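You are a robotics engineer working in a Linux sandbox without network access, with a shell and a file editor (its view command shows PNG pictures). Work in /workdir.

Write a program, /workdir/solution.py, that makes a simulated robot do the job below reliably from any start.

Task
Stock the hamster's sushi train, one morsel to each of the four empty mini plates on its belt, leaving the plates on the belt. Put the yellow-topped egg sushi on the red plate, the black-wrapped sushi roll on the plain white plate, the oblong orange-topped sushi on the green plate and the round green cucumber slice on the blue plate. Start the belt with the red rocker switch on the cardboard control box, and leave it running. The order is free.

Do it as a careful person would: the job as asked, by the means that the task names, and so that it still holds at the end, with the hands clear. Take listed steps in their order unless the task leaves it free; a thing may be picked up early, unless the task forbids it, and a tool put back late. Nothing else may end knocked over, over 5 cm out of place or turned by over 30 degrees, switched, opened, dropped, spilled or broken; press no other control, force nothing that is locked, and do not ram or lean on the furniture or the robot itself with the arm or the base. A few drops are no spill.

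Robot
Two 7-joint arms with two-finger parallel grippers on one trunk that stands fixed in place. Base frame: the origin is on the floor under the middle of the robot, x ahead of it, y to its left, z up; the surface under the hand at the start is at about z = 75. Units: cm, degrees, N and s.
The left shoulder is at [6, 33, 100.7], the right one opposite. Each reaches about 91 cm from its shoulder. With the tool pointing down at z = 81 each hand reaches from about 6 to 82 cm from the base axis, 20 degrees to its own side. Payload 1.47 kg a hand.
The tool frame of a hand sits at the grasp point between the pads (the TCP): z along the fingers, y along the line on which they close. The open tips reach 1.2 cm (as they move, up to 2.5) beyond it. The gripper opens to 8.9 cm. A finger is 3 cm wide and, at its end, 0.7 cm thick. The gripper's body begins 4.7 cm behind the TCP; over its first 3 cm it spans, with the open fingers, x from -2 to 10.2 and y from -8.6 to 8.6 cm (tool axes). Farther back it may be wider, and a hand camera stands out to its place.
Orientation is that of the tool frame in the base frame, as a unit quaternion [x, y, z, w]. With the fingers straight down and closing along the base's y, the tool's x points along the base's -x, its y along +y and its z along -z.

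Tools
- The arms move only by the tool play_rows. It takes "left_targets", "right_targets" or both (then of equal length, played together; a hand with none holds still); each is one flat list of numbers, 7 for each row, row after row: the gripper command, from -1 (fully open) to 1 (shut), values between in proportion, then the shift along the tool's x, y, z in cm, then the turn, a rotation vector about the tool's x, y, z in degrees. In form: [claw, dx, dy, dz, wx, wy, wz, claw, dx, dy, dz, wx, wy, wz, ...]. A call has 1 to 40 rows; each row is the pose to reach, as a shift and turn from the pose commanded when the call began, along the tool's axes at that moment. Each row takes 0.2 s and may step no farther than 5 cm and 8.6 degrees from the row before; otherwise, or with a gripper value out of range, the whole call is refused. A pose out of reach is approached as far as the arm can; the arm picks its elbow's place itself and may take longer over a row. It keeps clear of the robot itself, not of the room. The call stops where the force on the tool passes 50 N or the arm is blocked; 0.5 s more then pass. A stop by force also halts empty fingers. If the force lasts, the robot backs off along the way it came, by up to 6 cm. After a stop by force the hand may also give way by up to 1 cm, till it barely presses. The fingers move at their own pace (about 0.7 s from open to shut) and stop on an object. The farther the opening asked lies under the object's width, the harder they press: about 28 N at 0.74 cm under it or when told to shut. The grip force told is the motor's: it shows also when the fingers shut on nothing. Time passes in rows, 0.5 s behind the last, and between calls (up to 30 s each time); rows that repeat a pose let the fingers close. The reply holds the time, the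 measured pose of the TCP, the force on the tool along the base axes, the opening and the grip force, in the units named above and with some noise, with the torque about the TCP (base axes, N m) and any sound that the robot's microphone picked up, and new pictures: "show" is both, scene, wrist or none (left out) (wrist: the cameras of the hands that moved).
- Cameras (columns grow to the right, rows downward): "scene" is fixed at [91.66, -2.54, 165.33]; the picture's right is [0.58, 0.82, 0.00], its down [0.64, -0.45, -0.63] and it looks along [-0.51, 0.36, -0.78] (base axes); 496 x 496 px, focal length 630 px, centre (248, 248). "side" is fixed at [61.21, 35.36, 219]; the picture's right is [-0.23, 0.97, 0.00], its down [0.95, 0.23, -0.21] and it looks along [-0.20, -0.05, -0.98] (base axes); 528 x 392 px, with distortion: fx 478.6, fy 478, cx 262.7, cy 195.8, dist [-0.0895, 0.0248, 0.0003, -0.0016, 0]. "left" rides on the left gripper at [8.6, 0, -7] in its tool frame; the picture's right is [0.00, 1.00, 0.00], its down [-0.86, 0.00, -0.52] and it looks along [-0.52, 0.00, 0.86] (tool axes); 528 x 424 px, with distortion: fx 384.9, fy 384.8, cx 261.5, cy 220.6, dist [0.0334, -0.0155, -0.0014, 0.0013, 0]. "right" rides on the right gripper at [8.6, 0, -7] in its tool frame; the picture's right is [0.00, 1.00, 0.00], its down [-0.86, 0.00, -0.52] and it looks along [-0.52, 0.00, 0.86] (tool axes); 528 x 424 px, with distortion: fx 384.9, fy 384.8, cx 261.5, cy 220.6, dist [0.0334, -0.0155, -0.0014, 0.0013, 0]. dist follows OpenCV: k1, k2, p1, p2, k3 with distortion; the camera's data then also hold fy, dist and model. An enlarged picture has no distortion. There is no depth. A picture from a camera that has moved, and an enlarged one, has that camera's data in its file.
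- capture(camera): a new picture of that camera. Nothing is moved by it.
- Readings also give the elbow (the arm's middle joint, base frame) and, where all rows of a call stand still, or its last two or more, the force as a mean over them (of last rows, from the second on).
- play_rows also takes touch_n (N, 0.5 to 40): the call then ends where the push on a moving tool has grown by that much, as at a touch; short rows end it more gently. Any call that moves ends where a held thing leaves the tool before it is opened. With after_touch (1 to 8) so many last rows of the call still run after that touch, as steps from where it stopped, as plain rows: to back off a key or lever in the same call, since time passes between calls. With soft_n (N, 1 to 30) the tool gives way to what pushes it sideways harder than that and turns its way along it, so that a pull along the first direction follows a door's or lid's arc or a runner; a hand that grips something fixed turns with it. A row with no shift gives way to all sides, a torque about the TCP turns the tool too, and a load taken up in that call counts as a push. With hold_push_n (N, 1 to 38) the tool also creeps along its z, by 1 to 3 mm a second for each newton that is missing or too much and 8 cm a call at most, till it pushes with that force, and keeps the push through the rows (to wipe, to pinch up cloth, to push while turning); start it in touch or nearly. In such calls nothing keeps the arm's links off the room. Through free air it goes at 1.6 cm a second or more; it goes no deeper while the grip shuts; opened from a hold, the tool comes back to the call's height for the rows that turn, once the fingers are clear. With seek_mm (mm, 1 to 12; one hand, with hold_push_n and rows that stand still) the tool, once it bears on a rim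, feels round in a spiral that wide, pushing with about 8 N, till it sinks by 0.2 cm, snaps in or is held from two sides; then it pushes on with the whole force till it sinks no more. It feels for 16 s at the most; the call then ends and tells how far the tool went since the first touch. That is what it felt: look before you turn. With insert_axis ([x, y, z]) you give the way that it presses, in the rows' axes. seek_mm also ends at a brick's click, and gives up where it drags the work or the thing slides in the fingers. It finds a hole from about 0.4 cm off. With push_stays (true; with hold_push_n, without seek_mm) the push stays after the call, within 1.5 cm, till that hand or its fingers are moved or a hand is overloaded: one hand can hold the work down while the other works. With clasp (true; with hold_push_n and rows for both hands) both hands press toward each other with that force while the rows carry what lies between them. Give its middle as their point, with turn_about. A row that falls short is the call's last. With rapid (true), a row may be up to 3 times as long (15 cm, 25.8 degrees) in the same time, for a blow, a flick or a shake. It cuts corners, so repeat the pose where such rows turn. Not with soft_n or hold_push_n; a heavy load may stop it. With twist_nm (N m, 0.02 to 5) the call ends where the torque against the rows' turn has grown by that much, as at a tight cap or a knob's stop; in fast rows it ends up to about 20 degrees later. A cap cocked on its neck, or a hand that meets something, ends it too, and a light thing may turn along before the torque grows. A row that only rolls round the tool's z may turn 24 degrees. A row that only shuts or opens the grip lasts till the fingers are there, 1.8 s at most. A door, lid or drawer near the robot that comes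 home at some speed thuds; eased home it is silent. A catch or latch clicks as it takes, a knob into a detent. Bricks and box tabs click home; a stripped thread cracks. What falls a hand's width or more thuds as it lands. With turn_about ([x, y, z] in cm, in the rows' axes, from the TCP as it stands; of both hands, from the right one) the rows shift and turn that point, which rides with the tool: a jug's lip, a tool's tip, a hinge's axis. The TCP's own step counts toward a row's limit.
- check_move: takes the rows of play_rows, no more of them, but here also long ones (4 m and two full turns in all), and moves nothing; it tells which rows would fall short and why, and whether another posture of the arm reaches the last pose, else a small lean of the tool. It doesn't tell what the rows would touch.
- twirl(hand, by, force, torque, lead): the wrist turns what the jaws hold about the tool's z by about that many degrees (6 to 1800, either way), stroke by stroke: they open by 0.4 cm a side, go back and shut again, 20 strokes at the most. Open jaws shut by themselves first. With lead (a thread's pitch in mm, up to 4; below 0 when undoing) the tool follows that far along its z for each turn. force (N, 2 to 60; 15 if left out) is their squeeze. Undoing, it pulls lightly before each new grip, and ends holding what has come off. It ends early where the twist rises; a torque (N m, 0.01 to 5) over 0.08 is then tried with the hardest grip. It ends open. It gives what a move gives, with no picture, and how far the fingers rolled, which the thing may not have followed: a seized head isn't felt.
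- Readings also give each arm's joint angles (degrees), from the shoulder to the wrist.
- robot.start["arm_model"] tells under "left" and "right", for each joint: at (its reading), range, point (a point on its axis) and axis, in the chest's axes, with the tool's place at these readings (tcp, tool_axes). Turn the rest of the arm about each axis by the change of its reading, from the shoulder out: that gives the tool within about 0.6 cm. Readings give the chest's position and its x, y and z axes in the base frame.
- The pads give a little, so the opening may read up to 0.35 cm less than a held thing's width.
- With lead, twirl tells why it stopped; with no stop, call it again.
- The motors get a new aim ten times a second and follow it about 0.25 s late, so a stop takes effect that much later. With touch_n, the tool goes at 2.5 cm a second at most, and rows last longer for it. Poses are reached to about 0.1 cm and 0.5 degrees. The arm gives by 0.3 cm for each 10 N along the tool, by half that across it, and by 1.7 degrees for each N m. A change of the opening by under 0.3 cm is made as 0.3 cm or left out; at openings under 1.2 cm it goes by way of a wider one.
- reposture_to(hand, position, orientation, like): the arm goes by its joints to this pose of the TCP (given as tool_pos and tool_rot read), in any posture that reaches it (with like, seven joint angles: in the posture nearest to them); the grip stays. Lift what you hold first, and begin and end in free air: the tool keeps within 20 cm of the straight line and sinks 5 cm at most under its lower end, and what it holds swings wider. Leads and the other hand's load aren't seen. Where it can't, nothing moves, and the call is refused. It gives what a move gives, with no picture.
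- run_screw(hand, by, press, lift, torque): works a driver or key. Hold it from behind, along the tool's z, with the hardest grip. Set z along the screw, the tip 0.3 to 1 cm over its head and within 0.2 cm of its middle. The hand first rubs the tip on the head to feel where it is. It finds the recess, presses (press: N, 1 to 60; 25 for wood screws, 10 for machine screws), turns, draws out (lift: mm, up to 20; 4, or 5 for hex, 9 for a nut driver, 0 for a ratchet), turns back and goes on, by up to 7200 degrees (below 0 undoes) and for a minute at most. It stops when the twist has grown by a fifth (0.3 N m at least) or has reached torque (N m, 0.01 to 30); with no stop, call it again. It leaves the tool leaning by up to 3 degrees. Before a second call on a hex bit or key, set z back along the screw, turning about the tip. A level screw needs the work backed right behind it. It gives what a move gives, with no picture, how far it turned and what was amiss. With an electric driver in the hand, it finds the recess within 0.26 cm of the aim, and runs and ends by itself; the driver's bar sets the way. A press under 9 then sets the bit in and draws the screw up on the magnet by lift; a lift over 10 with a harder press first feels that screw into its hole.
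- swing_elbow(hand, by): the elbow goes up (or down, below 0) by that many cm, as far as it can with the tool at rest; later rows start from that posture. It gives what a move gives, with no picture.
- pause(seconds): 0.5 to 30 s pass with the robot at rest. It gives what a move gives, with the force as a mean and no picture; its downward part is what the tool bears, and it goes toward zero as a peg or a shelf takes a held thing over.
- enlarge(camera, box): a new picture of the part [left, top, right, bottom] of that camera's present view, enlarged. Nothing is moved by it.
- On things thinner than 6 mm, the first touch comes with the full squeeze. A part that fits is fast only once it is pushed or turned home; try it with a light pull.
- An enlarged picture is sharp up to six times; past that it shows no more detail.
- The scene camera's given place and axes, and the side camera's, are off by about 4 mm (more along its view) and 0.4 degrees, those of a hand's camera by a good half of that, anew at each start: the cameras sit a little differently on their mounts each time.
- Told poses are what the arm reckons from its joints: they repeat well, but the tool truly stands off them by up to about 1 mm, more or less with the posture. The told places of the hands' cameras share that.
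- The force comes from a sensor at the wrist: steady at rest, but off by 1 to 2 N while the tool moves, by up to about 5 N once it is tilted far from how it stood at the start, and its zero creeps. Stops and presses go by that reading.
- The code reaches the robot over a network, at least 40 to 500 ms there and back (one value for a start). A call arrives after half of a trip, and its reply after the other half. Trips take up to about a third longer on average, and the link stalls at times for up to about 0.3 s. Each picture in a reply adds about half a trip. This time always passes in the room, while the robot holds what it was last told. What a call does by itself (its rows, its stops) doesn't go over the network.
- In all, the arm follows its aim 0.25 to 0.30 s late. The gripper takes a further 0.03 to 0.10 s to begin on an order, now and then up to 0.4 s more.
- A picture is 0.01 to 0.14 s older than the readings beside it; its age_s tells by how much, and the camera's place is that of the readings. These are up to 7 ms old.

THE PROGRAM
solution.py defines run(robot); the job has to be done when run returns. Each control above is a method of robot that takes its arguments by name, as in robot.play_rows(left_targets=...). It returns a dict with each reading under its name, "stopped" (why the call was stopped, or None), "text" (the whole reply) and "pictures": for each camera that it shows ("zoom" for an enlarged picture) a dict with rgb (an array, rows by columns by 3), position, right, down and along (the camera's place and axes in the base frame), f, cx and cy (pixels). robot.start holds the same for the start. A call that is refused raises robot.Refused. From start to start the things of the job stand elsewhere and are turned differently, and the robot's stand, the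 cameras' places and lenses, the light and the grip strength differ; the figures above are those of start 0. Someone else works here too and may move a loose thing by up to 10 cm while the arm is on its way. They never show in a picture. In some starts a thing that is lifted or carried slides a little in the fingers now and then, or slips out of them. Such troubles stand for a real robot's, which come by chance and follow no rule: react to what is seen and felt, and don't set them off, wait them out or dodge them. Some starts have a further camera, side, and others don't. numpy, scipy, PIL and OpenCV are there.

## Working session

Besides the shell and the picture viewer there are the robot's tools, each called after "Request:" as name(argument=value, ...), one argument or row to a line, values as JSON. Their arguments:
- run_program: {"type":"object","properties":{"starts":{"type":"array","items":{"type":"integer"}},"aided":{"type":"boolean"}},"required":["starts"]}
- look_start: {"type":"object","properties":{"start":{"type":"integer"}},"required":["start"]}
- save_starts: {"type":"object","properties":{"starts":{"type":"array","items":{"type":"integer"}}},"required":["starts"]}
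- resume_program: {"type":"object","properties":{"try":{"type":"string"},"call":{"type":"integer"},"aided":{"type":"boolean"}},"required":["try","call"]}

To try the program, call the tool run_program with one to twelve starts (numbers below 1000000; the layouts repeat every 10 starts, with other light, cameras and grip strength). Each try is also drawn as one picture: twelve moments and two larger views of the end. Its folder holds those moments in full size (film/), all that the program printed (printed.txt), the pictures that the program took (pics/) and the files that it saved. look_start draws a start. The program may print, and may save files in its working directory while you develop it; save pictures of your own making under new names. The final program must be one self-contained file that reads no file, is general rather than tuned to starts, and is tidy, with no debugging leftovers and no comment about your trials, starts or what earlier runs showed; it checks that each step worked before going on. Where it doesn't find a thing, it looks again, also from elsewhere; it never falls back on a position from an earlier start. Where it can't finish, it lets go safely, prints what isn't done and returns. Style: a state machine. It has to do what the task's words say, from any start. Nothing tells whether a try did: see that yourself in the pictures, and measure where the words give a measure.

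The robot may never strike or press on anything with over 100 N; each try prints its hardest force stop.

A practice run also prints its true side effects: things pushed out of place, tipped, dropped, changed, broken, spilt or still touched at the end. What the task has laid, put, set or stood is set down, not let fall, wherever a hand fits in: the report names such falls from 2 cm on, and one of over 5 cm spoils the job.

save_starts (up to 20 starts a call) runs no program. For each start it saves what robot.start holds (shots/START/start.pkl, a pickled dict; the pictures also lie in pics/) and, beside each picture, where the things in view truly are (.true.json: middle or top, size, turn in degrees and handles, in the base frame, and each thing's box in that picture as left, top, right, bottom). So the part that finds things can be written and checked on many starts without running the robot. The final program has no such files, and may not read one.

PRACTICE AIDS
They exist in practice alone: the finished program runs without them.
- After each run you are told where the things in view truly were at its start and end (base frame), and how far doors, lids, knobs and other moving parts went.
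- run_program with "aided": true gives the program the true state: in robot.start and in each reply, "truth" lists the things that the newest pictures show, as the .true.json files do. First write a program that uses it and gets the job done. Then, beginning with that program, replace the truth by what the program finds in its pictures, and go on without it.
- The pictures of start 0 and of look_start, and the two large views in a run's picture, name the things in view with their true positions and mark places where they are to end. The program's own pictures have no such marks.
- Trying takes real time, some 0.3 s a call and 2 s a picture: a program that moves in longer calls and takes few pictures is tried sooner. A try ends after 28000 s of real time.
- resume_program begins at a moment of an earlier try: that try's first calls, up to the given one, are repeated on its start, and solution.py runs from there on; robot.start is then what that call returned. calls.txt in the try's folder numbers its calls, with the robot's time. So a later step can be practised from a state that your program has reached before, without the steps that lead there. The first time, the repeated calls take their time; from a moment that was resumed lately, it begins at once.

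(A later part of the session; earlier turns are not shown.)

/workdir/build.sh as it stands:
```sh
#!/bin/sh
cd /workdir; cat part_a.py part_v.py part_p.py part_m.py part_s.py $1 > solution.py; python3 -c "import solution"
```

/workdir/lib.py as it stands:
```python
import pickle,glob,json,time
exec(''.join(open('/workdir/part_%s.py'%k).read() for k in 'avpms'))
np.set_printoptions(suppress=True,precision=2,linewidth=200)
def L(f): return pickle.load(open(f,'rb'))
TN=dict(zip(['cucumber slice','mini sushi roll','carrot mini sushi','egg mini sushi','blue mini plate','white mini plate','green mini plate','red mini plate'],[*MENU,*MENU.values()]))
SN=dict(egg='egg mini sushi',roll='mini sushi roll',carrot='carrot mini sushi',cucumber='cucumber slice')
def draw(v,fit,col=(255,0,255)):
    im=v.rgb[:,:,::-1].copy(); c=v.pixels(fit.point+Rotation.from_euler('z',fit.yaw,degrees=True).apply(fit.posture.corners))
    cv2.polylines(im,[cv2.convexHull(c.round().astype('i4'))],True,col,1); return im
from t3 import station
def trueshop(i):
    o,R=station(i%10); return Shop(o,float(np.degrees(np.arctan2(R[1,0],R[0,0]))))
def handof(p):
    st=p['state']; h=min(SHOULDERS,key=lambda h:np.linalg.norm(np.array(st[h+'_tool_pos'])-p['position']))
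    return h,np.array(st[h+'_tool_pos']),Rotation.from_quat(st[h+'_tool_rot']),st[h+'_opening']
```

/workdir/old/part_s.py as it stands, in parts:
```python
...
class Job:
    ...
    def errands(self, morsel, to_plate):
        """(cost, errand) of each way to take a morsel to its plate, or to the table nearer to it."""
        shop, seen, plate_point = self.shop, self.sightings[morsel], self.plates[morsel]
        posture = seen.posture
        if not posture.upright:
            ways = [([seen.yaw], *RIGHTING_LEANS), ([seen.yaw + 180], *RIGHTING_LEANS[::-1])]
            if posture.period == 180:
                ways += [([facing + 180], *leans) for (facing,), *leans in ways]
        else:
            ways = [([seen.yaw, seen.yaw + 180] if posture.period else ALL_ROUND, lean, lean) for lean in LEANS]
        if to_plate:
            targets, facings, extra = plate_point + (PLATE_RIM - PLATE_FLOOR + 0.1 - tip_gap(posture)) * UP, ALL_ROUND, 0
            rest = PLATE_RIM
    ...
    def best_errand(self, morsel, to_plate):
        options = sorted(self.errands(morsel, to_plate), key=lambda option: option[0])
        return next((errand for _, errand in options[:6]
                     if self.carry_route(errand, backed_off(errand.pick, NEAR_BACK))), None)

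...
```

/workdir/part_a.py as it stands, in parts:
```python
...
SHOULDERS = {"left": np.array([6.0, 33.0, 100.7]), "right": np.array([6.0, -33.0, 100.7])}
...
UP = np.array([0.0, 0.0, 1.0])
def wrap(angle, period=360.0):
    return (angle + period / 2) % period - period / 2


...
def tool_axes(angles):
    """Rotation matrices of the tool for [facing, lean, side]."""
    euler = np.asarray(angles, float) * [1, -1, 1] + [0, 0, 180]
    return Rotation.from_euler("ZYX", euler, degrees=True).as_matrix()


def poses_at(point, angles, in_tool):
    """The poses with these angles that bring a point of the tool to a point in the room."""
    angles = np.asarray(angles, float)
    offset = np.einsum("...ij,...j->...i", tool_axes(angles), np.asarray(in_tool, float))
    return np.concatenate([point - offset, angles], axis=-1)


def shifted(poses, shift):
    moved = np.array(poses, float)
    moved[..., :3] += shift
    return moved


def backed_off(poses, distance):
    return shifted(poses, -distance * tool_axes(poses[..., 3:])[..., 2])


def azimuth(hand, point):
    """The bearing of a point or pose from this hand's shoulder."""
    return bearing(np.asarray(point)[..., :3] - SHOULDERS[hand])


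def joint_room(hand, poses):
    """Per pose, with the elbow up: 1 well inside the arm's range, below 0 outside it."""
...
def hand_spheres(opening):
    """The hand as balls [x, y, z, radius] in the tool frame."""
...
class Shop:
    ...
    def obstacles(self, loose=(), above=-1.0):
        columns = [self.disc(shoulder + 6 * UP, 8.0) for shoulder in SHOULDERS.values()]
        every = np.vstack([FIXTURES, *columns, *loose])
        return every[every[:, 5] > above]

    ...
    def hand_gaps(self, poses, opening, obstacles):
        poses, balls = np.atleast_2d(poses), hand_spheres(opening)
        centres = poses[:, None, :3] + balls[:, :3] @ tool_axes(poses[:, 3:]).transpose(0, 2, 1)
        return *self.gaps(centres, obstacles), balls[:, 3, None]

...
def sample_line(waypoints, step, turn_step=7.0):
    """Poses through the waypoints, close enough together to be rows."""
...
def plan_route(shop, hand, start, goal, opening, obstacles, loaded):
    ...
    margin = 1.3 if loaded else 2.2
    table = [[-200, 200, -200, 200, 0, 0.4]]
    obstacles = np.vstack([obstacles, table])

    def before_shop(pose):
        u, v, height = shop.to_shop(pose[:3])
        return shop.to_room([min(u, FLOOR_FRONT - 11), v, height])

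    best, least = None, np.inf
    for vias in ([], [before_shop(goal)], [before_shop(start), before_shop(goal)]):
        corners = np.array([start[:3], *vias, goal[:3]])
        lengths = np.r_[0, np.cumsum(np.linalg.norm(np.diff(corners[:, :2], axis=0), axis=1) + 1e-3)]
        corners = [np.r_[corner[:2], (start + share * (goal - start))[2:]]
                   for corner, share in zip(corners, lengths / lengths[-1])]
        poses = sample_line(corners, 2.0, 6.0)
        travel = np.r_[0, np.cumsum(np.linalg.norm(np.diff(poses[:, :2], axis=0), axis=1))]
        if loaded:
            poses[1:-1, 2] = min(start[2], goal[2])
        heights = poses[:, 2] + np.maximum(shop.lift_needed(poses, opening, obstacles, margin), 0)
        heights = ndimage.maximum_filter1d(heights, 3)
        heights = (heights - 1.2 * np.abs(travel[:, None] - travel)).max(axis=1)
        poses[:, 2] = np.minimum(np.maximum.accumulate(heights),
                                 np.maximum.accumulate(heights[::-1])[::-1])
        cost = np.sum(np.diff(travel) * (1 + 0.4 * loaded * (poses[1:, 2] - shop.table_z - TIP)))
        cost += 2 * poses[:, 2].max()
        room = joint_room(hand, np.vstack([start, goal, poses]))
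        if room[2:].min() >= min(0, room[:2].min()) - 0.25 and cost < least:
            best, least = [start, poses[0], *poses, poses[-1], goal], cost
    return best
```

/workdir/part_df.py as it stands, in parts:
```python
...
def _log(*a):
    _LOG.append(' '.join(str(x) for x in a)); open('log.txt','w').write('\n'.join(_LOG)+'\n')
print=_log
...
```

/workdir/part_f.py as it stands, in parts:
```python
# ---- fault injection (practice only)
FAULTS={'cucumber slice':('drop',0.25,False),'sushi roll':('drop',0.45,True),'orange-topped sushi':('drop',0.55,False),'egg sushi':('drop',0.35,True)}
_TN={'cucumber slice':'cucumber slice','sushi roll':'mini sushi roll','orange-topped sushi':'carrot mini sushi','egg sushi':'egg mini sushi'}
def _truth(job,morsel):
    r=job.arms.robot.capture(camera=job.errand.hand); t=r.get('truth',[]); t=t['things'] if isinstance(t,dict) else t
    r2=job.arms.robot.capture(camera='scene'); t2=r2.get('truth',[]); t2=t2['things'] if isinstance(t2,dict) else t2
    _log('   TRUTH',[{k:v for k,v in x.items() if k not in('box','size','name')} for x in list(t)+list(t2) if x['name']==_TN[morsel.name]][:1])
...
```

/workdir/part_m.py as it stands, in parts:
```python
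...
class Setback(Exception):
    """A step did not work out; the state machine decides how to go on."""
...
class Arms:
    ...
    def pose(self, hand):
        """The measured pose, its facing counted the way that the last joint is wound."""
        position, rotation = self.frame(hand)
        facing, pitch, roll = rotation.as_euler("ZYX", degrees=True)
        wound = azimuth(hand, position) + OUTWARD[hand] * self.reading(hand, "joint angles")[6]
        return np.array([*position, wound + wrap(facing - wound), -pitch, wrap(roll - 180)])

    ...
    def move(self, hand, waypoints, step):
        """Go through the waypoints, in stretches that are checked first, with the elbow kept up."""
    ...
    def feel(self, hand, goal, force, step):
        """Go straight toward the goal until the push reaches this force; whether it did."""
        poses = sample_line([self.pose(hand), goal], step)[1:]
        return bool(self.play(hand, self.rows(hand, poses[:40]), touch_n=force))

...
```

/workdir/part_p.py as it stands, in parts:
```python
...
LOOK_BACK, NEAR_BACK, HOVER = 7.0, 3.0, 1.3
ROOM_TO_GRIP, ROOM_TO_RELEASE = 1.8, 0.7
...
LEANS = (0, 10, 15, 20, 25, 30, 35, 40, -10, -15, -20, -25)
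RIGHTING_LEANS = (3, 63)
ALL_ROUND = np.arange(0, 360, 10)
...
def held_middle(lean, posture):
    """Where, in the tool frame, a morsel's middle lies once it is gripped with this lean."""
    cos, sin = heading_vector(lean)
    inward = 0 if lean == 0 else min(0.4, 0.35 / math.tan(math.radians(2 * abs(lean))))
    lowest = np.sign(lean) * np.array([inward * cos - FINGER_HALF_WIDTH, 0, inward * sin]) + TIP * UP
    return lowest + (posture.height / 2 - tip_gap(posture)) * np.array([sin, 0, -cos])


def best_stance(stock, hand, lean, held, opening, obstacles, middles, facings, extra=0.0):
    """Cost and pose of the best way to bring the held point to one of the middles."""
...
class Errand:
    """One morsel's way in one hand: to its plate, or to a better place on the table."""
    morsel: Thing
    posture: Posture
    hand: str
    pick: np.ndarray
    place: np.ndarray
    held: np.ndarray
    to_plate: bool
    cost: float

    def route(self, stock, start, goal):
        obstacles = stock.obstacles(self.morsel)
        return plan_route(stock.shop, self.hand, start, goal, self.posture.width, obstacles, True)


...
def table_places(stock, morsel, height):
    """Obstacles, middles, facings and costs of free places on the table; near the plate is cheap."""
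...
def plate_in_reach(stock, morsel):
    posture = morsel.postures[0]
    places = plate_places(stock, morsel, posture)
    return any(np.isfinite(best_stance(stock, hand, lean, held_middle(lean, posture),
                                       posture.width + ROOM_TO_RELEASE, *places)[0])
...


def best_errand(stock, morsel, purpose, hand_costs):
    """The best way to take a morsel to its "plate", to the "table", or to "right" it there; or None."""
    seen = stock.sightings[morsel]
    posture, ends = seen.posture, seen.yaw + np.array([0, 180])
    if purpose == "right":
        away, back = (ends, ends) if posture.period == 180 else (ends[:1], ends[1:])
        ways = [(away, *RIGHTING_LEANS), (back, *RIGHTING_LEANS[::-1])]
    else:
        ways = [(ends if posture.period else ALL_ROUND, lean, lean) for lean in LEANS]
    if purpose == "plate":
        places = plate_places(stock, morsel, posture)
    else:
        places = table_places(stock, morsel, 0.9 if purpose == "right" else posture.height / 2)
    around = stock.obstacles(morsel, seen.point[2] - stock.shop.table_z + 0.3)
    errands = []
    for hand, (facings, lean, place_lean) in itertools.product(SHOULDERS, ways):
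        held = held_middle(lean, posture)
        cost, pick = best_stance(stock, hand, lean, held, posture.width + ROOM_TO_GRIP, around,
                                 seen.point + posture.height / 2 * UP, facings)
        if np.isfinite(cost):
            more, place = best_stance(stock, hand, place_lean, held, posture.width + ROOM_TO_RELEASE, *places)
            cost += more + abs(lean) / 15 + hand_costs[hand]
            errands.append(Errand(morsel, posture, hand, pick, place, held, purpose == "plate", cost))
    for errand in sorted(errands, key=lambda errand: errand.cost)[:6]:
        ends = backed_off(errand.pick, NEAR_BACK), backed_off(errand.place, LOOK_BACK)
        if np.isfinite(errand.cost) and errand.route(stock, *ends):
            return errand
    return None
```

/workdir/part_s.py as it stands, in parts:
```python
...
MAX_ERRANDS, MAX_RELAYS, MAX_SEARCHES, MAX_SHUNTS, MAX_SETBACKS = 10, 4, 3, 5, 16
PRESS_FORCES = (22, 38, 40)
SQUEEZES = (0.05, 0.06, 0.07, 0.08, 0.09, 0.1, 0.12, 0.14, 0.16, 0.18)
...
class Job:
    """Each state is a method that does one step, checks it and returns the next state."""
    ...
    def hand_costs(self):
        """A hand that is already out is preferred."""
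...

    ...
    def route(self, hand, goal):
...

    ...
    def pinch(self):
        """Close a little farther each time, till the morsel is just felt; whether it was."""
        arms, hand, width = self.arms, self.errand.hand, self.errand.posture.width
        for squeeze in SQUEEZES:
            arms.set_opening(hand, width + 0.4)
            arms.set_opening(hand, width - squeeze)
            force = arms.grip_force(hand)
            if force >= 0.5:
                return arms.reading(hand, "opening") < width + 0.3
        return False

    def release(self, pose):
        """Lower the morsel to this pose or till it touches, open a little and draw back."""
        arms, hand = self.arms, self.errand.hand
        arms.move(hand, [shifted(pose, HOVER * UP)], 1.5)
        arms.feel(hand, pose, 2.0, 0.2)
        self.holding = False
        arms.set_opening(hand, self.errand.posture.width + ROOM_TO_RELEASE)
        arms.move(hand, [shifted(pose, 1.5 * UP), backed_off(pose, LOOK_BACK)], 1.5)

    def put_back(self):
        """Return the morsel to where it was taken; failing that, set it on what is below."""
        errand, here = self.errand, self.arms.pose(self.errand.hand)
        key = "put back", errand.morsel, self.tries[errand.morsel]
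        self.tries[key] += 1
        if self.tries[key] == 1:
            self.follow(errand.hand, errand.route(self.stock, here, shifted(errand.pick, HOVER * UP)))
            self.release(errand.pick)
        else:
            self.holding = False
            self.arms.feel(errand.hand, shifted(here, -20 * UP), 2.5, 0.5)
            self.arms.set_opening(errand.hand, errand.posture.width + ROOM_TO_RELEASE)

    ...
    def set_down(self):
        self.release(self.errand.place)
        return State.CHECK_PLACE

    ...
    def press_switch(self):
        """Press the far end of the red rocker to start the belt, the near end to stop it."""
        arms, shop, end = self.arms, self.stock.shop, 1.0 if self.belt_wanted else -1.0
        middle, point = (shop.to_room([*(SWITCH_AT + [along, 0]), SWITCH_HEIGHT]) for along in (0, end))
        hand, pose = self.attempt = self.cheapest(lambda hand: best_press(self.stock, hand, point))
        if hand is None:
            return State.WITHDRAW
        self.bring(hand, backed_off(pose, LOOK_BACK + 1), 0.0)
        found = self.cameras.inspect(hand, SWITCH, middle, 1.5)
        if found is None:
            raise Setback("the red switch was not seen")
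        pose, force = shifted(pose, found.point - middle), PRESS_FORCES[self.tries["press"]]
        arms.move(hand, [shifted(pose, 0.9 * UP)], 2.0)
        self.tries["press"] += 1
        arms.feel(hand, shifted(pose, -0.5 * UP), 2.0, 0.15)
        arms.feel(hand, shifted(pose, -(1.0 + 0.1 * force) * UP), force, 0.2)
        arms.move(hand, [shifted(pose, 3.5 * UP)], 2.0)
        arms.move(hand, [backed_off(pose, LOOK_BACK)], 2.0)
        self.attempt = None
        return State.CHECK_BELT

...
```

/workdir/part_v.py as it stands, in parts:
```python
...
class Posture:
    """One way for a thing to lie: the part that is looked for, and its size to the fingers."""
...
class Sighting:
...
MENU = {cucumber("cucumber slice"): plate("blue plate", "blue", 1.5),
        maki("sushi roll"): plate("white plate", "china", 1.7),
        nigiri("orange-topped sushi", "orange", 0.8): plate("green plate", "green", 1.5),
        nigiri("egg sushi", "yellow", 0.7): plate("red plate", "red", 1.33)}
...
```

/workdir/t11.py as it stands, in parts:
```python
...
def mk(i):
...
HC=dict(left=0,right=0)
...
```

```bash
cd /workdir && sed -n 26,52p runs/014_start12/log.txt | cut -c1-150; python3 - <<'E'
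def sub(f,a,b):
    s=open(f).read(); assert s.count(a)==1,(f,a,s.count(a)); open(f,'w').write(s.replace(a,b))
sub('part_s.py','PRESS_FORCES = (22, 38, 40)','PRESS_FORCES = (16, 30, 38)')
sub('part_s.py','* UP), force, 0.2)','* UP), force, 0.1)')
sub('part_f.py',"FAULTS={'cucumber slice':('drop',0.25,False),'sushi roll':('drop',0.45,True),'orange-topped sushi':('drop',0.55,False),'egg sushi':('drop',0.35,True)}",
"FAULTS={'cucumber slice':('off',[1.3,0.6,0.25]),'sushi roll':('tip',),'orange-topped sushi':('tip',),'egg sushi':('off',[0.3,-1.2,0.1])}")
open('part_f.py','a').write('''
_choose=Job.choose_errand
def _ch(self,morsel):
    f=FAULTS.get(morsel.name)
    if f and f[0]=='tip':
        del FAULTS[morsel.name]; seen=self.stock.sightings[morsel]; up=seen.posture
        fake=Posture(up.colour,up.corners,180,2.15 if up.period else up.width,up.height,True,up.wrapping)
        self.stock.sightings[morsel]=Sighting(seen.point,seen.yaw+90,fake,1)
        e=best_errand(self.stock,morsel,'right',self.hand_costs()); self.stock.sightings[morsel]=seen
        _log('   FAULT tip',e is not None)
        if e: return e
    return _choose(self,morsel)
Job.choose_errand=_ch
_cp=Job.check_place
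def _k(self):
    _truth(self,self.errand.morsel); return _cp(self)
Job.check_place=_k
''')
E
cat part_d.py part_f.py > part_df.py; ./build.sh part_df.py
```

```text
       feel 2.0 False above goal -0.04 [0.8, -0.2, 0.3]
   65 set_down -> CHECK_PLACE 
       #17 left cucumber slice None near [78.8  27.27 80.75]
   65 check_place -> REVIEW 
       #18 left cucumber slice None near [78.8  27.27 80.75]
       #19 left cucumber slice None near [78.8  27.27 80.75]
       #20 left cucumber slice None near [78.8  27.27 80.75]
   83 review -> PLAN 
   83 plan -> FIND_MORSELS 
       #22 scene cucumber slice 0.89 [51.68 14.4  75.  ] yaw 0 d [0.03 0.1 ]
   88 find_morsels -> PLAN 
   88 plan -> APPROACH cucumber slice left pick [52. 15. 78. 50. 20.  0.] place [79. 27. 84. 60. 20.  0.] plate True cost 5.7
       #23 left cucumber slice 0.75 [51.82 14.29 75.  ] yaw 0 d [ 0.14 -0.12]
       #24 left cucumber slice 0.69 [51.81 14.19 75.  ] yaw 0 d [-0.01 -0.09]
   98 approach -> GRIP 
       feel 2.5 True above goal 0.98 [0.9, 0.0, 0.9]
       grip 1.83 1.84 0.60
       #25 left cucumber slice None near [51.81 14.19 75.  ]
  108 grip -> CARRY 
       #26 left blue plate 0.84 [78.81 27.29 80.75] yaw 0 d [0.   0.02]
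  114 carry -> SET_DOWN 1.84 0.5 [ 10.  53.   4.  52. -24.  71.  79.]
       feel 2.0 False above goal 0.03 [0.9, 0.0, 0.4]
  121 set_down -> CHECK_PLACE 
       #27 left cucumber slice 0.90 [78.79 27.35 80.75] yaw 0 d [-0.01  0.05]
  121 check_place -> PLAN 
  121 plan -> APPROACH sushi roll left pick [38. 35. 78.  0.  0. -0.] place [75. 39. 84. 20.  0.  0.] plate True cost 3.9
       #28 left sushi roll 0.78 [37.96 34.98 75.  ] yaw 0 d [-0.09  0.1 ]
```

Request:
run_program(
  starts=[19],
  aided=true,
)

```text
start 19: the program ran to its end; ended at 306 s after 228 calls; force stops 0; side effects: nigiri egg tipped; picture: runs/015_start19/film.png
truly, at the start (base frame, cm): egg mini sushi middle [44.9, 40.8, 75.5], turned -93.0 degrees; red mini plate middle [70.0, 29.8, 80.8], turned 38.0 degrees; mini sushi roll middle [33.9, 40.5, 75.5], turned 175.0 degrees; white mini plate middle [69.8, 33.5, 80.8], turned -90.0 degrees; carrot mini sushi middle [45.3, 56.9, 75.5], turned 147.0 degrees; green mini plate middle [70.0, 38.0, 80.8], turned -90.0 degrees; cucumber slice middle [47.4, -8.2, 75.2], turned -125.0 degrees; blue mini plate middle [73.8, 22.2, 80.8], turned -90.0 degrees; belt switch middle [61.2, 6.8, 79.8], turned to -11.0 degrees (shut -11.0, open 11.0); direction lever middle [60.4, -4.0, 81.4], turned to -24.0 degrees (shut -24.0, open 24.0); speed dial middle [61.2, 1.3, 80.2], turned to 0.0 degrees (shut -120.0, open 120.0); lantern switch middle [61.2, -8.0, 79.8], turned to -11.0 degrees (shut -11.0, open 11.0); lap reset button middle [66.4, -6.6, 81.4], slid to -0.0 (shut 0.0, open 0.2); water dish middle [60.0, -17.0, 76.5], turned -90.0 degrees; dusting brush middle [78.0, 0.2, 83.1], turned -91.0 degrees; brush pot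 middle [78.0, 2.0, 79.3], turned -90.0 degrees
truly, at the end (base frame, cm): egg mini sushi middle [79.2, 26.6, 81.1], turned 19.0 degrees; red mini plate middle [79.4, 24.6, 80.8], turned -174.0 degrees; mini sushi roll middle [76.5, 22.1, 81.3], turned -66.0 degrees; white mini plate middle [76.6, 22.1, 80.8], turned 18.0 degrees; carrot mini sushi middle [72.3, 22.8, 81.4], turned -91.0 degrees; green mini plate middle [72.3, 22.8, 80.8], turned -31.0 degrees; cucumber slice middle [80.1, 33.9, 81.1], turned 65.0 degrees; blue mini plate middle [80.0, 34.0, 80.8], turned 11.0 degrees; belt switch middle [61.2, 6.8, 79.8], turned to 11.0 degrees (shut -11.0, open 11.0)
truly, parts that move: belt switch turns from -11 (shut) to 11 (open) degrees: -11 at the start, -11 to 11 on the way, 11 at the end; direction lever turns from -24 (shut) to 24 (open) degrees: -24 at the start, -24 to -24 on the way, -24 at the end; speed dial turns from -120 (shut) to 120 (open) degrees: 0 at the start, 0 to 0 on the way, 0 at the end; lantern switch turns from -11 (shut) to 11 (open) degrees: -11 at the start, -11 to -11 on the way, -11 at the end; lap reset button slides from 0 (shut) to 2 (open) mm: -0 at the start, -0 to -0 on the way, -0 at the end
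```

```bash
cd /workdir; sed -n '12,200p' runs/015_start19/log.txt | grep -v "^ *grip 1\|set_down ->\|grip -> \|approach -> GRIP" | cut -c1-165
```

```text
       #12 scene orange-topped sushi 0.88 [44.91 56.29 75.  ] yaw 148 d [-0.2  -0.28]
       #13 scene egg sushi 0.91 [44.69 40.24 75.  ] yaw 85 d [-0.06 -0.13]
       #15 side cucumber slice 0.90 [47.53 -9.4  75.  ] yaw 0 d [0.04 0.03]
       #17 left sushi roll None near [29.26  5.93 75.  ]
       #19 left sushi roll 0.77 [34.06 40.4  75.  ] yaw 0 d [-0.1  -0.53]
   45 find_morsels -> PLAN 
   45 plan -> APPROACH cucumber slice left pick [ 48.  -9.  78. -50.   0.  -0.] place [74. 22. 84. 50.  0.  0.] plate True cost 0.7
       #20 left cucumber slice 0.89 [47.5  -8.57 75.  ] yaw 0 d [-0.03  0.83]
       #21 left cucumber slice 0.88 [47.47 -8.46 75.  ] yaw 0 d [-0.03  0.1 ]
       feel 2.5 True above goal 0.97 [-0.2, 0.0, 0.2]
       #22 left cucumber slice None near [47.47 -8.46 75.  ]
       #23 left blue plate 0.73 [73.92 22.33 80.75] yaw 0 d [-0.17  0.4 ]
   77 carry -> SET_DOWN 1.87 1.5 [ 18.  53. -19.  50.  15.  79.  53.]
   FAULT off
       feel 2.0 True above goal 0.77 [-0.8, -0.1, 0.4]
   TRUTH [{'centre': [75.4, 22.9, 81.2], 'yaw': -26.0, 'tilt': 21, 'foot_top_z': [80.5, 81.9]}]
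       #24 left cucumber slice 0.88 [75.49 22.93 80.75] yaw 0 d [1.57 0.6 ]
   84 check_place -> PLAN 
   84 plan -> APPROACH cucumber slice left pick [76. 23. 84. 70. 20.  0.] place [74. 22. 84. 60. 20.  0.] plate True cost 5.1
       #25 left cucumber slice 0.89 [75.46 22.99 80.75] yaw 0 d [-0.03  0.06]
       #26 left cucumber slice 0.90 [75.46 22.88 80.75] yaw 0 d [ 0.   -0.12]
       feel 2.0 False above goal 0.02 [-0.1, 0.0, 0.2]
       #27 left cucumber slice None near [75.46 22.88 80.75]
       #28 left blue plate 0.67 [73.83 22.22 80.75] yaw 0 d [-0.09 -0.11]
  130 carry -> SET_DOWN 1.76 1.6 [ 35.  45. -29.  71.   1.  62.  75.]
       feel 2.0 True above goal 0.02 [-0.2, -0.1, 0.3]
   TRUTH [{'centre': [73.8, 22.2, 81.1], 'yaw': -36.0, 'tilt': 3, 'foot_top_z': [80.7, 81.4]}]
       #29 left cucumber slice 0.91 [73.78 22.22 80.75] yaw 0 d [-0.05  0.  ]
  137 check_place -> PLAN 
   FAULT tip False
  137 plan -> APPROACH sushi roll left pick [34. 40. 78. 10.  0. -0.] place [70. 33. 84. 20.  0.  0.] plate True cost 3.2
       #30 left sushi roll 0.80 [34.07 40.53 75.  ] yaw 0 d [0.02 0.12]
       #31 left sushi roll 0.79 [33.99 40.49 75.  ] yaw 0 d [-0.08 -0.04]
       feel 2.5 True above goal 0.94 [-0.4, 0.2, 0.3]
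       #32 left sushi roll None near [33.99 40.49 75.  ]
       #33 left white plate 0.61 [70.03 33.56 80.75] yaw 0 d [-0.02  0.1 ]
  174 carry -> SET_DOWN 1.41 1.3 [-3. 37.  3. 75. -2. 68. 20.]
       feel 2.0 False above goal 0.03 [-0.4, 0.1, 0.0]
   TRUTH [{'centre': [69.9, 33.7, 81.3], 'yaw': -174.0, 'tilt': 0, 'foot_top_z': [80.8, 81.9]}]
       #34 left sushi roll 0.79 [70.03 33.64 80.75] yaw 0 d [-0.    0.08]
  181 check_place -> PLAN 
   FAULT tip False
  181 plan -> APPROACH orange-topped sushi left pick [ 45.  56.  78. -33.   0.  -0.] place [70. 38. 84. 30.  0.  0.] plate True cost 3.8
       #35 left orange-topped sushi 0.88 [45.53 56.73 75.  ] yaw 145 d [0.61 0.43]
       #36 left orange-topped sushi 0.87 [45.45 56.77 75.  ] yaw 145 d [-0.08  0.04]
       feel 2.5 True above goal 0.96 [-0.5, 0.4, 0.4]
       #37 left orange-topped sushi None near [45.45 56.77 75.  ]
       #38 left green plate 0.61 [70.18 38.05 80.75] yaw 0 d [-0.05  0.08]
  213 carry -> SET_DOWN 1.12 0.7 [ 0. 38. -7. 74.  5. 68. 23.]
       feel 2.0 False above goal 0.01 [-0.7, 0.3, 0.1]
   TRUTH [{'centre': [70.0, 38.0, 81.4], 'yaw': -150.0, 'tilt': 2, 'foot_top_z': [80.8, 81.9]}]
       #39 left orange-topped sushi 0.85 [70.16 38.05 80.75] yaw 28 d [-0.02 -0.  ]
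  220 check_place -> PLAN 
  220 plan -> APPROACH egg sushi left pick [45. 40. 78. 85.  0.  0.] place [70. 30. 84. 30.  0.  0.] plate True cost 4.5
       #40 left egg sushi 0.89 [44.94 40.99 75.  ] yaw 85 d [0.24 0.76]
       #41 left egg sushi 0.85 [44.94 40.92 75.  ] yaw 85 d [ 0.   -0.07]
       feel 2.5 True above goal 0.97 [-0.4, 0.5, 0.3]
       #42 left egg sushi None near [44.94 40.92 75.  ]
       #43 left red plate 0.61 [70.2  29.84 80.75] yaw 0 d [-0.06  0.18]
  245 carry -> SET_DOWN 1.03 1.0 [ 5. 38. -3. 74.  2. 68. 32.]
   FAULT off
       feel 2.0 True above goal 0.92 [-1.4, 0.4, 0.9]
   TRUTH [{'centre': [70.9, 27.8, 81.1], 'yaw': -150.0, 'tilt': 81, 'foot_top_z': [80.5, 81.7]}]
       #44 left egg sushi 0.57 TIPPED [70.96 27.77 80.75] yaw 295 d [ 0.76 -2.07]
  252 check_place -> PLAN 
  252 plan -> REVIEW 
       #45 left cucumber slice None near [73.83 22.22 80.75]
       #46 left sushi roll 0.75 [69.9  33.53 80.75] yaw 0 d [-0.13 -0.03]
       #47 left orange-topped sushi 0.85 [70.07 37.97 80.75] yaw 30 d [-0.1  -0.07]
       #48 left cucumber slice 0.82 [73.86 22.   80.75] yaw 0 d [ 0.03 -0.22]
  263 review -> PLAN 
  263 plan -> PRESS_SWITCH 
       #49 left belt switch 0.71 [61.03  6.48 79.95] yaw 5 d [-0.52 -0.14]
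       feel 2.0 True above goal 0.64 [-0.9, 0.2, 1.1]
       feel 16 True above goal 2.33 [0.6, -0.2, 2.9]
  283 press_switch -> CHECK_BELT 
  300 check_belt -> WITHDRAW 
  306 withdraw -> DONE 
Not done: the egg sushi is not on the red plate
```

```bash
cd /workdir && cat > t16.py <<'E'
from t11 import *
k=mk(9); egg=list(MENU)[3]; seen=k.sightings[egg]; po=egg.postures[1]
for yaw in range(0,360,45):
    k.sightings[egg]=s=Sighting(seen.point,yaw,po,1); out=[]
    for hand in SHOULDERS:
        for f,lean,pl in [(yaw,3,63),(yaw+180,63,3)]:
            held=held_middle(lean,po)
            c,p=best_stance(k,hand,lean,held,po.width+ROOM_TO_GRIP,k.obstacles(egg,0.3),s.point+0.55*UP,np.array([f]))
            c2,p2=best_stance(k,hand,pl,held,po.width+ROOM_TO_RELEASE,*table_places(k,egg,0.9))
            r=None
            if np.isfinite(c+c2): r=Errand(egg,po,hand,p,p2,held,False,0).route(k,backed_off(p,3),backed_off(p2,7)) is not None
            out.append('%s%d %.1f %.1f %s'%(hand[0],lean,c,c2,r))
    print(yaw,*out,sep=' | ')
for lean in (3,63,-57):
  for pl in (3,63):
    held=held_middle(lean,po); P=poses_at(np.array([0,0,.9 if pl!=lean else .55]),[0,pl,0],held); b=hand_spheres(3); c=P[:3]+b[:,:3]@tool_axes(P[3:]).T
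    print(lean,pl,held,'lowest',np.sort(c[:,2]-b[:,3])[[0,8,16]])
E
python3 t16.py
```

```text
0 | l3 1.2 7.3 True | l63 inf 4.5 None | r3 inf 5.1 None | r63 inf 4.2 None
45 | l3 1.2 7.3 True | l63 inf 4.5 None | r3 inf 5.1 None | r63 inf 4.2 None
90 | l3 1.1 7.3 True | l63 4.3 4.5 True | r3 inf 5.1 None | r63 inf 4.2 None
135 | l3 0.9 7.3 True | l63 inf 4.5 None | r3 inf 5.1 None | r63 inf 4.2 None
180 | l3 inf 7.3 None | l63 inf 4.5 None | r3 inf 5.1 None | r63 inf 4.2 None
225 | l3 2.4 7.3 False | l63 inf 4.5 None | r3 inf 5.1 None | r63 2.3 4.2 True
270 | l3 1.0 7.3 False | l63 3.0 4.5 True | r3 inf 5.1 None | r63 0.7 4.2 True
315 | l3 1.2 7.3 False | l63 6.0 4.5 True | r3 inf 5.1 None | r63 inf 4.2 None
3 3 [-1.1  0.   2.1] lowest [0.2 0.9 1.4]
3 63 [-1.1  0.   2.1] lowest [0.4 1.1 1.8]
63 3 [-1.3  0.   2.1] lowest [0.5 1.2 1.7]
63 63 [-1.3  0.   2.1] lowest [0.2 0.9 1.6]
-57 3 [1.2 0.  2.2] lowest [0.4 1.1 1.6]
-57 63 [1.2 0.  2.2] lowest [-1.6 -0.9 -0.2]
```

```bash
cd /workdir && python3 - <<'E'
def sub(f,a,b):
    s=open(f).read(); assert s.count(a)==1,(f,a,s.count(a)); open(f,'w').write(s.replace(a,b))
sub('part_a.py','''    best, least = None, np.inf
    for vias in ([], [before_shop(goal)], [before_shop(start), before_shop(goal)]):
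''','''    best, least = None, np.inf
    detours = [[], [before_shop(goal)], [before_shop(start), before_shop(goal)]]
    lean_timings = (1, 4, 0.25) if abs(goal[4] - start[4]) > 20 else (1,)
    for vias, timing in itertools.product(detours, lean_timings):
''')
sub('part_a.py','''        poses = sample_line(corners, 2.0, 6.0)
''','''        poses = sample_line(corners, 2.0, 6.0)
        poses[:, 4] = start[4] + np.linspace(0, 1, len(poses)) ** timing * (goal[4] - start[4])
''')
sub('part_a.py','''        cost += 2 * poses[:, 2].max()
''','''        cost += 2 * poses[:, 2].max() + 5 * (timing != 1)
''')
E
python3 t16.py | head -8; cat > t17.py <<'E'
from t11 import *
k=mk(9); egg=list(MENU)[3]; po=egg.postures[1]
for m,y in zip(list(MENU)[:3],(0,0,28)): k.sightings[m]=Sighting(k.plates[m],y,m.postures[0],1)
k.sightings[egg]=s=Sighting(np.array([70.96,27.77,80.75]),295,po,1)
print(plate_in_reach(k,egg))
for hand in SHOULDERS:
  for lean in (*LEANS,3,63):
    for f in (295,115):
        held=held_middle(lean,po); P=poses_at(s.point+.55*UP,[azimuth(hand,s.point)+wrap(f-azimuth(hand,s.point)),lean,0],held)
        ob=k.obstacles(egg,6.05); room=min(joint_room(hand,P)[0],joint_room(hand,backed_off(P,7))[0])
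        if room>0:
            lv,h,r=k.shop.hand_gaps(P,4.0,ob); d=np.hypot(lv,np.maximum(h,0))-r; i=np.unravel_index(d.argmin(),d.shape)
            print(hand,lean,f,'%.1f %.2f'%(room,d.min()),hand_spheres(4)[i[1]],ob[i[2]])
E
python3 t17.py | head -30
```

```text
0 | l3 1.2 7.3 True | l63 inf 4.5 None | r3 inf 5.1 None | r63 inf 4.2 None
45 | l3 1.2 7.3 True | l63 inf 4.5 None | r3 inf 5.1 None | r63 inf 4.2 None
90 | l3 1.1 7.3 True | l63 4.3 4.5 True | r3 inf 5.1 None | r63 inf 4.2 None
135 | l3 0.9 7.3 True | l63 inf 4.5 None | r3 inf 5.1 None | r63 inf 4.2 None
180 | l3 inf 7.3 None | l63 inf 4.5 None | r3 inf 5.1 None | r63 inf 4.2 None
225 | l3 2.4 7.3 True | l63 inf 4.5 None | r3 inf 5.1 None | r63 2.3 4.2 True
270 | l3 1.0 7.3 True | l63 3.0 4.5 True | r3 inf 5.1 None | r63 0.7 4.2 True
315 | l3 1.2 7.3 True | l63 6.0 4.5 True | r3 inf 5.1 None | r63 inf 4.2 None
True
left 0 295 1.0 -1.40 [ 0.  -5.  -3.9  1.4] [ 0.1  0.3 -8.5  8.5  0.4 14.2]
left 0 115 1.0 -1.40 [ 0.   5.  -3.9  1.4] [ 0.1  0.3 -8.5  8.5  0.4 14.2]
left 10 295 1.0 -1.40 [ 0.  -5.  -3.9  1.4] [ 0.1  0.3 -8.5  8.5  0.4 14.2]
left 10 115 1.0 -1.40 [ 0.   5.  -3.9  1.4] [ 0.1  0.3 -8.5  8.5  0.4 14.2]
left 15 295 1.0 -1.40 [ 0.  -5.  -3.9  1.4] [ 0.1  0.3 -8.5  8.5  0.4 14.2]
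left 15 115 0.5 -1.35 [ 0.   5.  -3.9  1.4] [ 0.1  0.3 -8.5  8.5  0.4 14.2]
left 20 295 1.0 -1.40 [ 0.  -5.  -3.9  1.4] [ 0.1  0.3 -8.5  8.5  0.4 14.2]
left 25 295 1.0 -1.40 [ 0.  -5.  -3.9  1.4] [ 0.1  0.3 -8.5  8.5  0.4 14.2]
left 30 295 1.0 -1.30 [ 0.  -5.  -3.9  1.4] [ 0.1  0.3 -8.5  8.5  0.4 14.2]
left 35 295 1.0 -1.20 [ 0.  -6.6 -4.9  1.2] [ 0.1  0.3 -8.5  8.5  0.4 14.2]
left 40 295 1.0 -1.20 [ 0.  -6.6 -4.9  1.2] [ 0.1  0.3 -8.5  8.5  0.4 14.2]
left -10 295 1.0 -1.40 [ 0.  -5.  -3.9  1.4] [ 0.1  0.3 -8.5  8.5  0.4 14.2]
left -10 115 1.0 -1.40 [ 0.   5.  -3.9  1.4] [ 0.1  0.3 -8.5  8.5  0.4 14.2]
left -15 295 0.5 -1.35 [ 0.  -5.  -3.9  1.4] [ 0.1  0.3 -8.5  8.5  0.4 14.2]
left -15 115 1.0 -1.40 [ 0.   5.  -3.9  1.4] [ 0.1  0.3 -8.5  8.5  0.4 14.2]
left -20 115 1.0 -1.40 [ 0.   5.  -3.9  1.4] [ 0.1  0.3 -8.5  8.5  0.4 14.2]
left -25 115 1.0 -1.40 [ 0.   5.  -3.9  1.4] [ 0.1  0.3 -8.5  8.5  0.4 14.2]
left 3 295 1.0 -1.29 [ 0.  -5.  -3.9  1.4] [ 0.1  0.3 -8.5  8.5  0.4 14.2]
left 3 115 1.0 -1.40 [ 0.   5.  -3.9  1.4] [ 0.1  0.3 -8.5  8.5  0.4 14.2]
left 63 295 1.0 -1.05 [ 0.  -6.6 -4.9  1.2] [ 0.1  0.3 -8.5  8.5  0.4 14.2]
```

```bash
cd /workdir && grep -l "left the tool" runs/*/printed.txt runs/*/calls.txt runs/*/log.txt 2>/dev/null; grep -h -B3 -A3 "left the tool" runs/*/printed.txt | cut -c1-200; for d in runs/00[4-9]*; do echo "$d: $(grep -ci 'slip\|fell\|lost' $d/printed.txt)"; done | tr '\n' ' '; cat runs/004_start4/printed.txt | cut -c1-200 | head -40
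```

```text
runs/004_start4/printed.txt
runs/004_start5/printed.txt
runs/005_start5/log.txt
egg left cost 11.7 [ 57. -10.   0.] cl 1.1 [170. -10.   0.] cl 1.2 False
moved
egg left cost 9.8 [-117.   10.   -0.] cl 0.9 [10. 10.  0.] cl 0.5 True
  touch dz 0.01 True [-0.3, -0.1, 0.8] grip 0.6 19.7 lift stopped in row 1 (left hand): the held thing left the tool; the commanded pose is now the measured one 0.96 0.1
  LOST at [  29.5   43.    78.7 -116.9    9.8    0. ] [29.8, 43.6, 75.5] 0
egg left cost 9.8 [-117.   10.   -0.] cl 0.9 [10. 10.  0.] cl 0.5 True
  touch dz 0.03 True [0.0, 0.0, 1.1] grip 0.91 0.0 lift None 0.91 0.1
--
  placed None [0.  0.1 0.6] 3 plate [0. 0.]
cucumber left cost 2.8 [-60.  30.  -0.] cl 8.3 [40. 30.  0.] cl 1.4 True
  go left True None zmax 90.3 [-96.  39.  78. 136. -15.  31. -70.]
  touch dz -0.04 True [0.3, 0.1, 0.6] grip 1.67 25.7 lift stopped in row 2 (left hand): the held thing left the tool; the commanded pose is now the measured one 1.8 0.1
  LOST at [ 53.8  36.2  79.7 -60.   30.1  -0.2] [54.1, 35.9, 75.2] 0
cucumber left cost 2.8 [-60.  30.  -0.] cl 8.2 [40. 30.  0.] cl 1.4 True
  go left True None zmax 85.8 [-95.  39.  78. 135. -15.  32. -70.]
runs/004_start4: 4 runs/004_start5: 4 runs/005_start5: 0 runs/006_start2: 0 runs/006_start3: 0 runs/006_start6: 0 runs/006_start9: 0 runs/007_start11: 0 runs/007_start13: 0 runs/007_start14: 0 runs/007_start15: 0 runs/007_start17: 0 runs/007_start18: 0 runs/008_start13: 0 runs/009_start13: 0   go right False None zmax 110.0 [-35. -18. -33. 110. -10.  85.  10.]
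egg left cost 11.7 [ 57. -10.   0.] cl 1.1 [170. -10.   0.] cl 1.2 False
moved
egg left cost 9.8 [-117.   10.   -0.] cl 0.9 [10. 10.  0.] cl 0.5 True
  touch dz 0.01 True [-0.3, -0.1, 0.8] grip 0.6 19.7 lift stopped in row 1 (left hand): the held thing left the tool; the commanded pose is now the measured one 0.96 0.1
  LOST at [  29.5   43.    78.7 -116.9    9.8    0. ] [29.8, 43.6, 75.5] 0
egg left cost 9.8 [-117.   10.   -0.] cl 0.9 [10. 10.  0.] cl 0.5 True
  touch dz 0.03 True [0.0, 0.0, 1.1] grip 0.91 0.0 lift None 0.91 0.1
  LOST at [ 2.95e+01  4.30e+01  7.99e+01 -1.17e+02  1.02e+01  1.00e-01] [29.8, 43.6, 75.5] 0
egg left cost 9.8 [-117.   10.   -0.] cl 0.9 [10. 10.  0.] cl 0.5 True
  go left True None zmax 86.8 [  -4.  -25.  -25.  160.   -6.   52. -139.]
  touch dz 0.02 True [0.1, -0.2, 0.4] grip 0.89 0.1 lift None 0.84 0.1
  LOST at [  29.5   43.    79.9 -117.4   10.1   -0.2] [29.8, 43.6, 75.5] 0
roll left cost 5.5 [ 30. -25.   0.] cl 3.1 [130. -25.   0.] cl 0.7 True
  touch dz -0.02 True [0.2, 0.1, 0.4] grip 1.25 2.1 lift None 1.25 2.2
  carried 1.25 2.2 [62.8, 50.9, 87.8] 1 expect [62.9 50.9 88. ]
  placed None [-0.1  0.   0.5] 0 plate [0. 0.]
carrot left cost 6.7 [74. 30.  0.] cl 1.4 [-50.  30.  -0.] cl 0.7 True
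  go left True None zmax 91.3 [  0.   1.  29. 141. -38.  53. 131.]
  touch dz -0.02 True [-0.1, 0.1, -0.2] grip 1.01 2.2 lift None 1.01 2.1
  go left True None zmax 90.2 [  -7.   31.  -31.   94.   51.   66. -109.]
  carried 1.01 2.1 [62.7, 55.8, 87.6] 0 expect [62.8 55.7 87.6]
  placed None [-0.1  0.1  0.6] 3 plate [0. 0.]
cucumber left cost 1.0 [15.  0.  0.] cl 2.1 [50.  0.  0.] cl 1.4 True
  go left True None zmax 90.1 [ 32.   2. -48. 137.   2.  42.  -3.]
  touch dz -0.05 True [-0.4, -0.1, 0.2] grip 1.85 1.5 lift None 1.85 1.9
  go left True None zmax 90.6 [ 24.  41. -40.  78.  26.  70.  32.]
  carried 1.73 0.0 [59.5, 37.1, 75.8] 180 expect [68.8 37.1 88.3]
  LOST at [68.8 37.1 90.6 49.9  0.2  0.2] [59.5, 37.1, 75.8] 180
cucumber tilted {'name': 'cucumber slice', 'centre': [59.5, 37.1, 75.8], 'size': [1.9, 1.9, 0.5], 'yaw': 76.0, 'tilt': 180, 'foot_top_z': [75.6, 76.1]}
switch left [ 57.  21.  83. -30.  20.  40.] 1.2399922370910645
  go left True None zmax 97.5 [ 71.   8. -40. 133. -61.  42.  57.]
  dz 0.24 [-0.3, -0.2, -0.1] [];  dz 0.22 [-0.2, 0.1, 1.9] [];  dz 0.19 [-0.9, 0.3, 4.3] [];  dz 0.14 [-1.4, 0.5, 5.7] [];  dz 0.01 [0.9, 1.1, 5.5] [];  dz -0.03 [0.6, 1.0, 6.9] [];  dz -0.29 [1.0, 0.
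now 11.0
  go left True None zmax 110.0 [ 27. -61. -54. 106. -50. 111.  46.]
241.0 [ -2.1 -12.5   5.8]
244.5 [ 5.1 -7.7  5.8]
```

```bash
cd /workdir && python3 - <<'E'
def sub(f,a,b,n=1):
    s=open(f).read(); assert s.count(a)==n,(f,a,s.count(a)); open(f,'w').write(s.replace(a,b))
sub('part_p.py','''    posture, ends = seen.posture, seen.yaw + np.array([0, 180])
    if purpose == "right":
        away, back = (ends, ends) if posture.period == 180 else (ends[:1], ends[1:])
        ways = [(away, *RIGHTING_LEANS), (back, *RIGHTING_LEANS[::-1])]
    else:
        ways = [(ends if posture.period else ALL_ROUND, lean, lean) for lean in LEANS]
    if purpose == "plate":''','''    posture = seen.posture
    if purpose == "plate":''')
sub('part_p.py','''def best_errand(stock''','''def holds(morsel, seen, righting):
    """Width, facings, lean at the pick and lean at the place, for each way to hold a morsel."""
    posture, ends = seen.posture, seen.yaw + np.array([0, 180])
    if righting:
        away, back = (ends, ends) if posture.period == 180 else (ends[:1], ends[1:])
        return [(posture.width, away, *RIGHTING_LEANS), (posture.width, back, *RIGHTING_LEANS[::-1])]
    sides = [(posture.width, ends if posture.period else ALL_ROUND)]
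    if not posture.upright:
        sides.append((morsel.postures[0].height + 0.08, ends + 90))
    return [(*side, lean, lean) for side in sides for lean in LEANS]


def best_errand(stock''')
sub('part_p.py','''    for hand, (facings, lean, place_lean) in itertools.product(SHOULDERS, ways):
        held = held_middle(lean, posture)
        cost, pick = best_stance(stock, hand, lean, held, posture.width + ROOM_TO_GRIP, around,
                                 seen.point + posture.height / 2 * UP, facings)
        if np.isfinite(cost):
            more, place = best_stance(stock, hand, place_lean, held, posture.width + ROOM_TO_RELEASE, *places)
            cost += more + abs(lean) / 15 + hand_costs[hand]
            errands.append(Errand(morsel, posture, hand, pick, place, held, purpose == "plate", cost))
''','''    for hand, hold in itertools.product(SHOULDERS, holds(morsel, seen, purpose == "right")):
        width, facings, lean, place_lean = hold
        held = held_middle(lean, posture)
        cost, pick = best_stance(stock, hand, lean, held, width + ROOM_TO_GRIP, around,
                                 seen.point + posture.height / 2 * UP, facings)
        if np.isfinite(cost):
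            more, place = best_stance(stock, hand, place_lean, held, width + ROOM_TO_RELEASE, *places)
            cost += more + abs(lean) / 15 + hand_costs[hand]
            errands.append(Errand(morsel, posture, width, hand, pick, place, held, purpose == "plate", cost))
''')
sub('part_p.py','''    posture: Posture
    hand: str''','''    posture: Posture
    width: float
    hand: str''')
sub('part_p.py','self.posture.width, obstacles','self.width, obstacles')
s=open('part_s.py').read().replace('errand.posture.width','errand.width'); open('part_s.py','w').write(s)
sub('part_s.py','''    def release(self, pose):
        """Lower the morsel to this pose or till it touches, open a little and draw back."""
        arms, hand = self.arms, self.errand.hand
        arms.move(hand, [shifted(pose, HOVER * UP)], 1.5)
        arms.feel(hand, pose, 2.0, 0.2)
''','''    def release(self, pose, leeway):
        """Lower the morsel to this pose or till it touches, open a little and draw back."""
        arms, hand = self.arms, self.errand.hand
        arms.move(hand, [shifted(pose, HOVER * UP)], 1.5)
        for _ in range(2):
            if not arms.feel(hand, pose, 2.0, 0.2) or arms.pose(hand)[2] < pose[2] + leeway:
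                break
        else:
            arms.move(hand, [backed_off(pose, LOOK_BACK)], 1.5)
            raise Setback(f"something is in the way of the {self.errand.morsel.name}")
''')
sub('part_s.py','self.release(errand.pick)','self.release(errand.pick, HOVER)')
sub('part_s.py','self.release(self.errand.place)','self.release(self.errand.place, 0.4)')
sub('part_f.py',"'cucumber slice':('off',[1.3,0.6,0.25])","'cucumber slice':('drop',0.72,True)")
sub('part_f.py',"'egg sushi':('off',[0.3,-1.2,0.1])","'egg sushi':('drop',0.8,True)")
E
python3 - <<'E'
from t11 import *
k=mk(9); egg=list(MENU)[3]; po=egg.postures[1]
for m,y in zip(list(MENU)[:3],(0,0,28)): k.sightings[m]=Sighting(k.plates[m],y,m.postures[0],1)
k.sightings[egg]=Sighting(np.array([70.96,27.77,80.75]),295,po,1)
t=time.time(); e=best_errand(k,egg,'table',HC); print(e and (e.width,e.hand,e.pick,e.place,e.cost),time.time()-t)
E
cat part_d.py part_f.py > part_df.py; ./build.sh part_df.py
```

```text
(1.1800000000000002, 'left', array([  71.1,   27.8,   83.8, -155. ,  -20. ,   -0. ]), array([ 48.8,  27. ,  78. ,  -0. , -20. ,   0. ]), np.float64(9.945907881896595)) 0.14165210723876953
```

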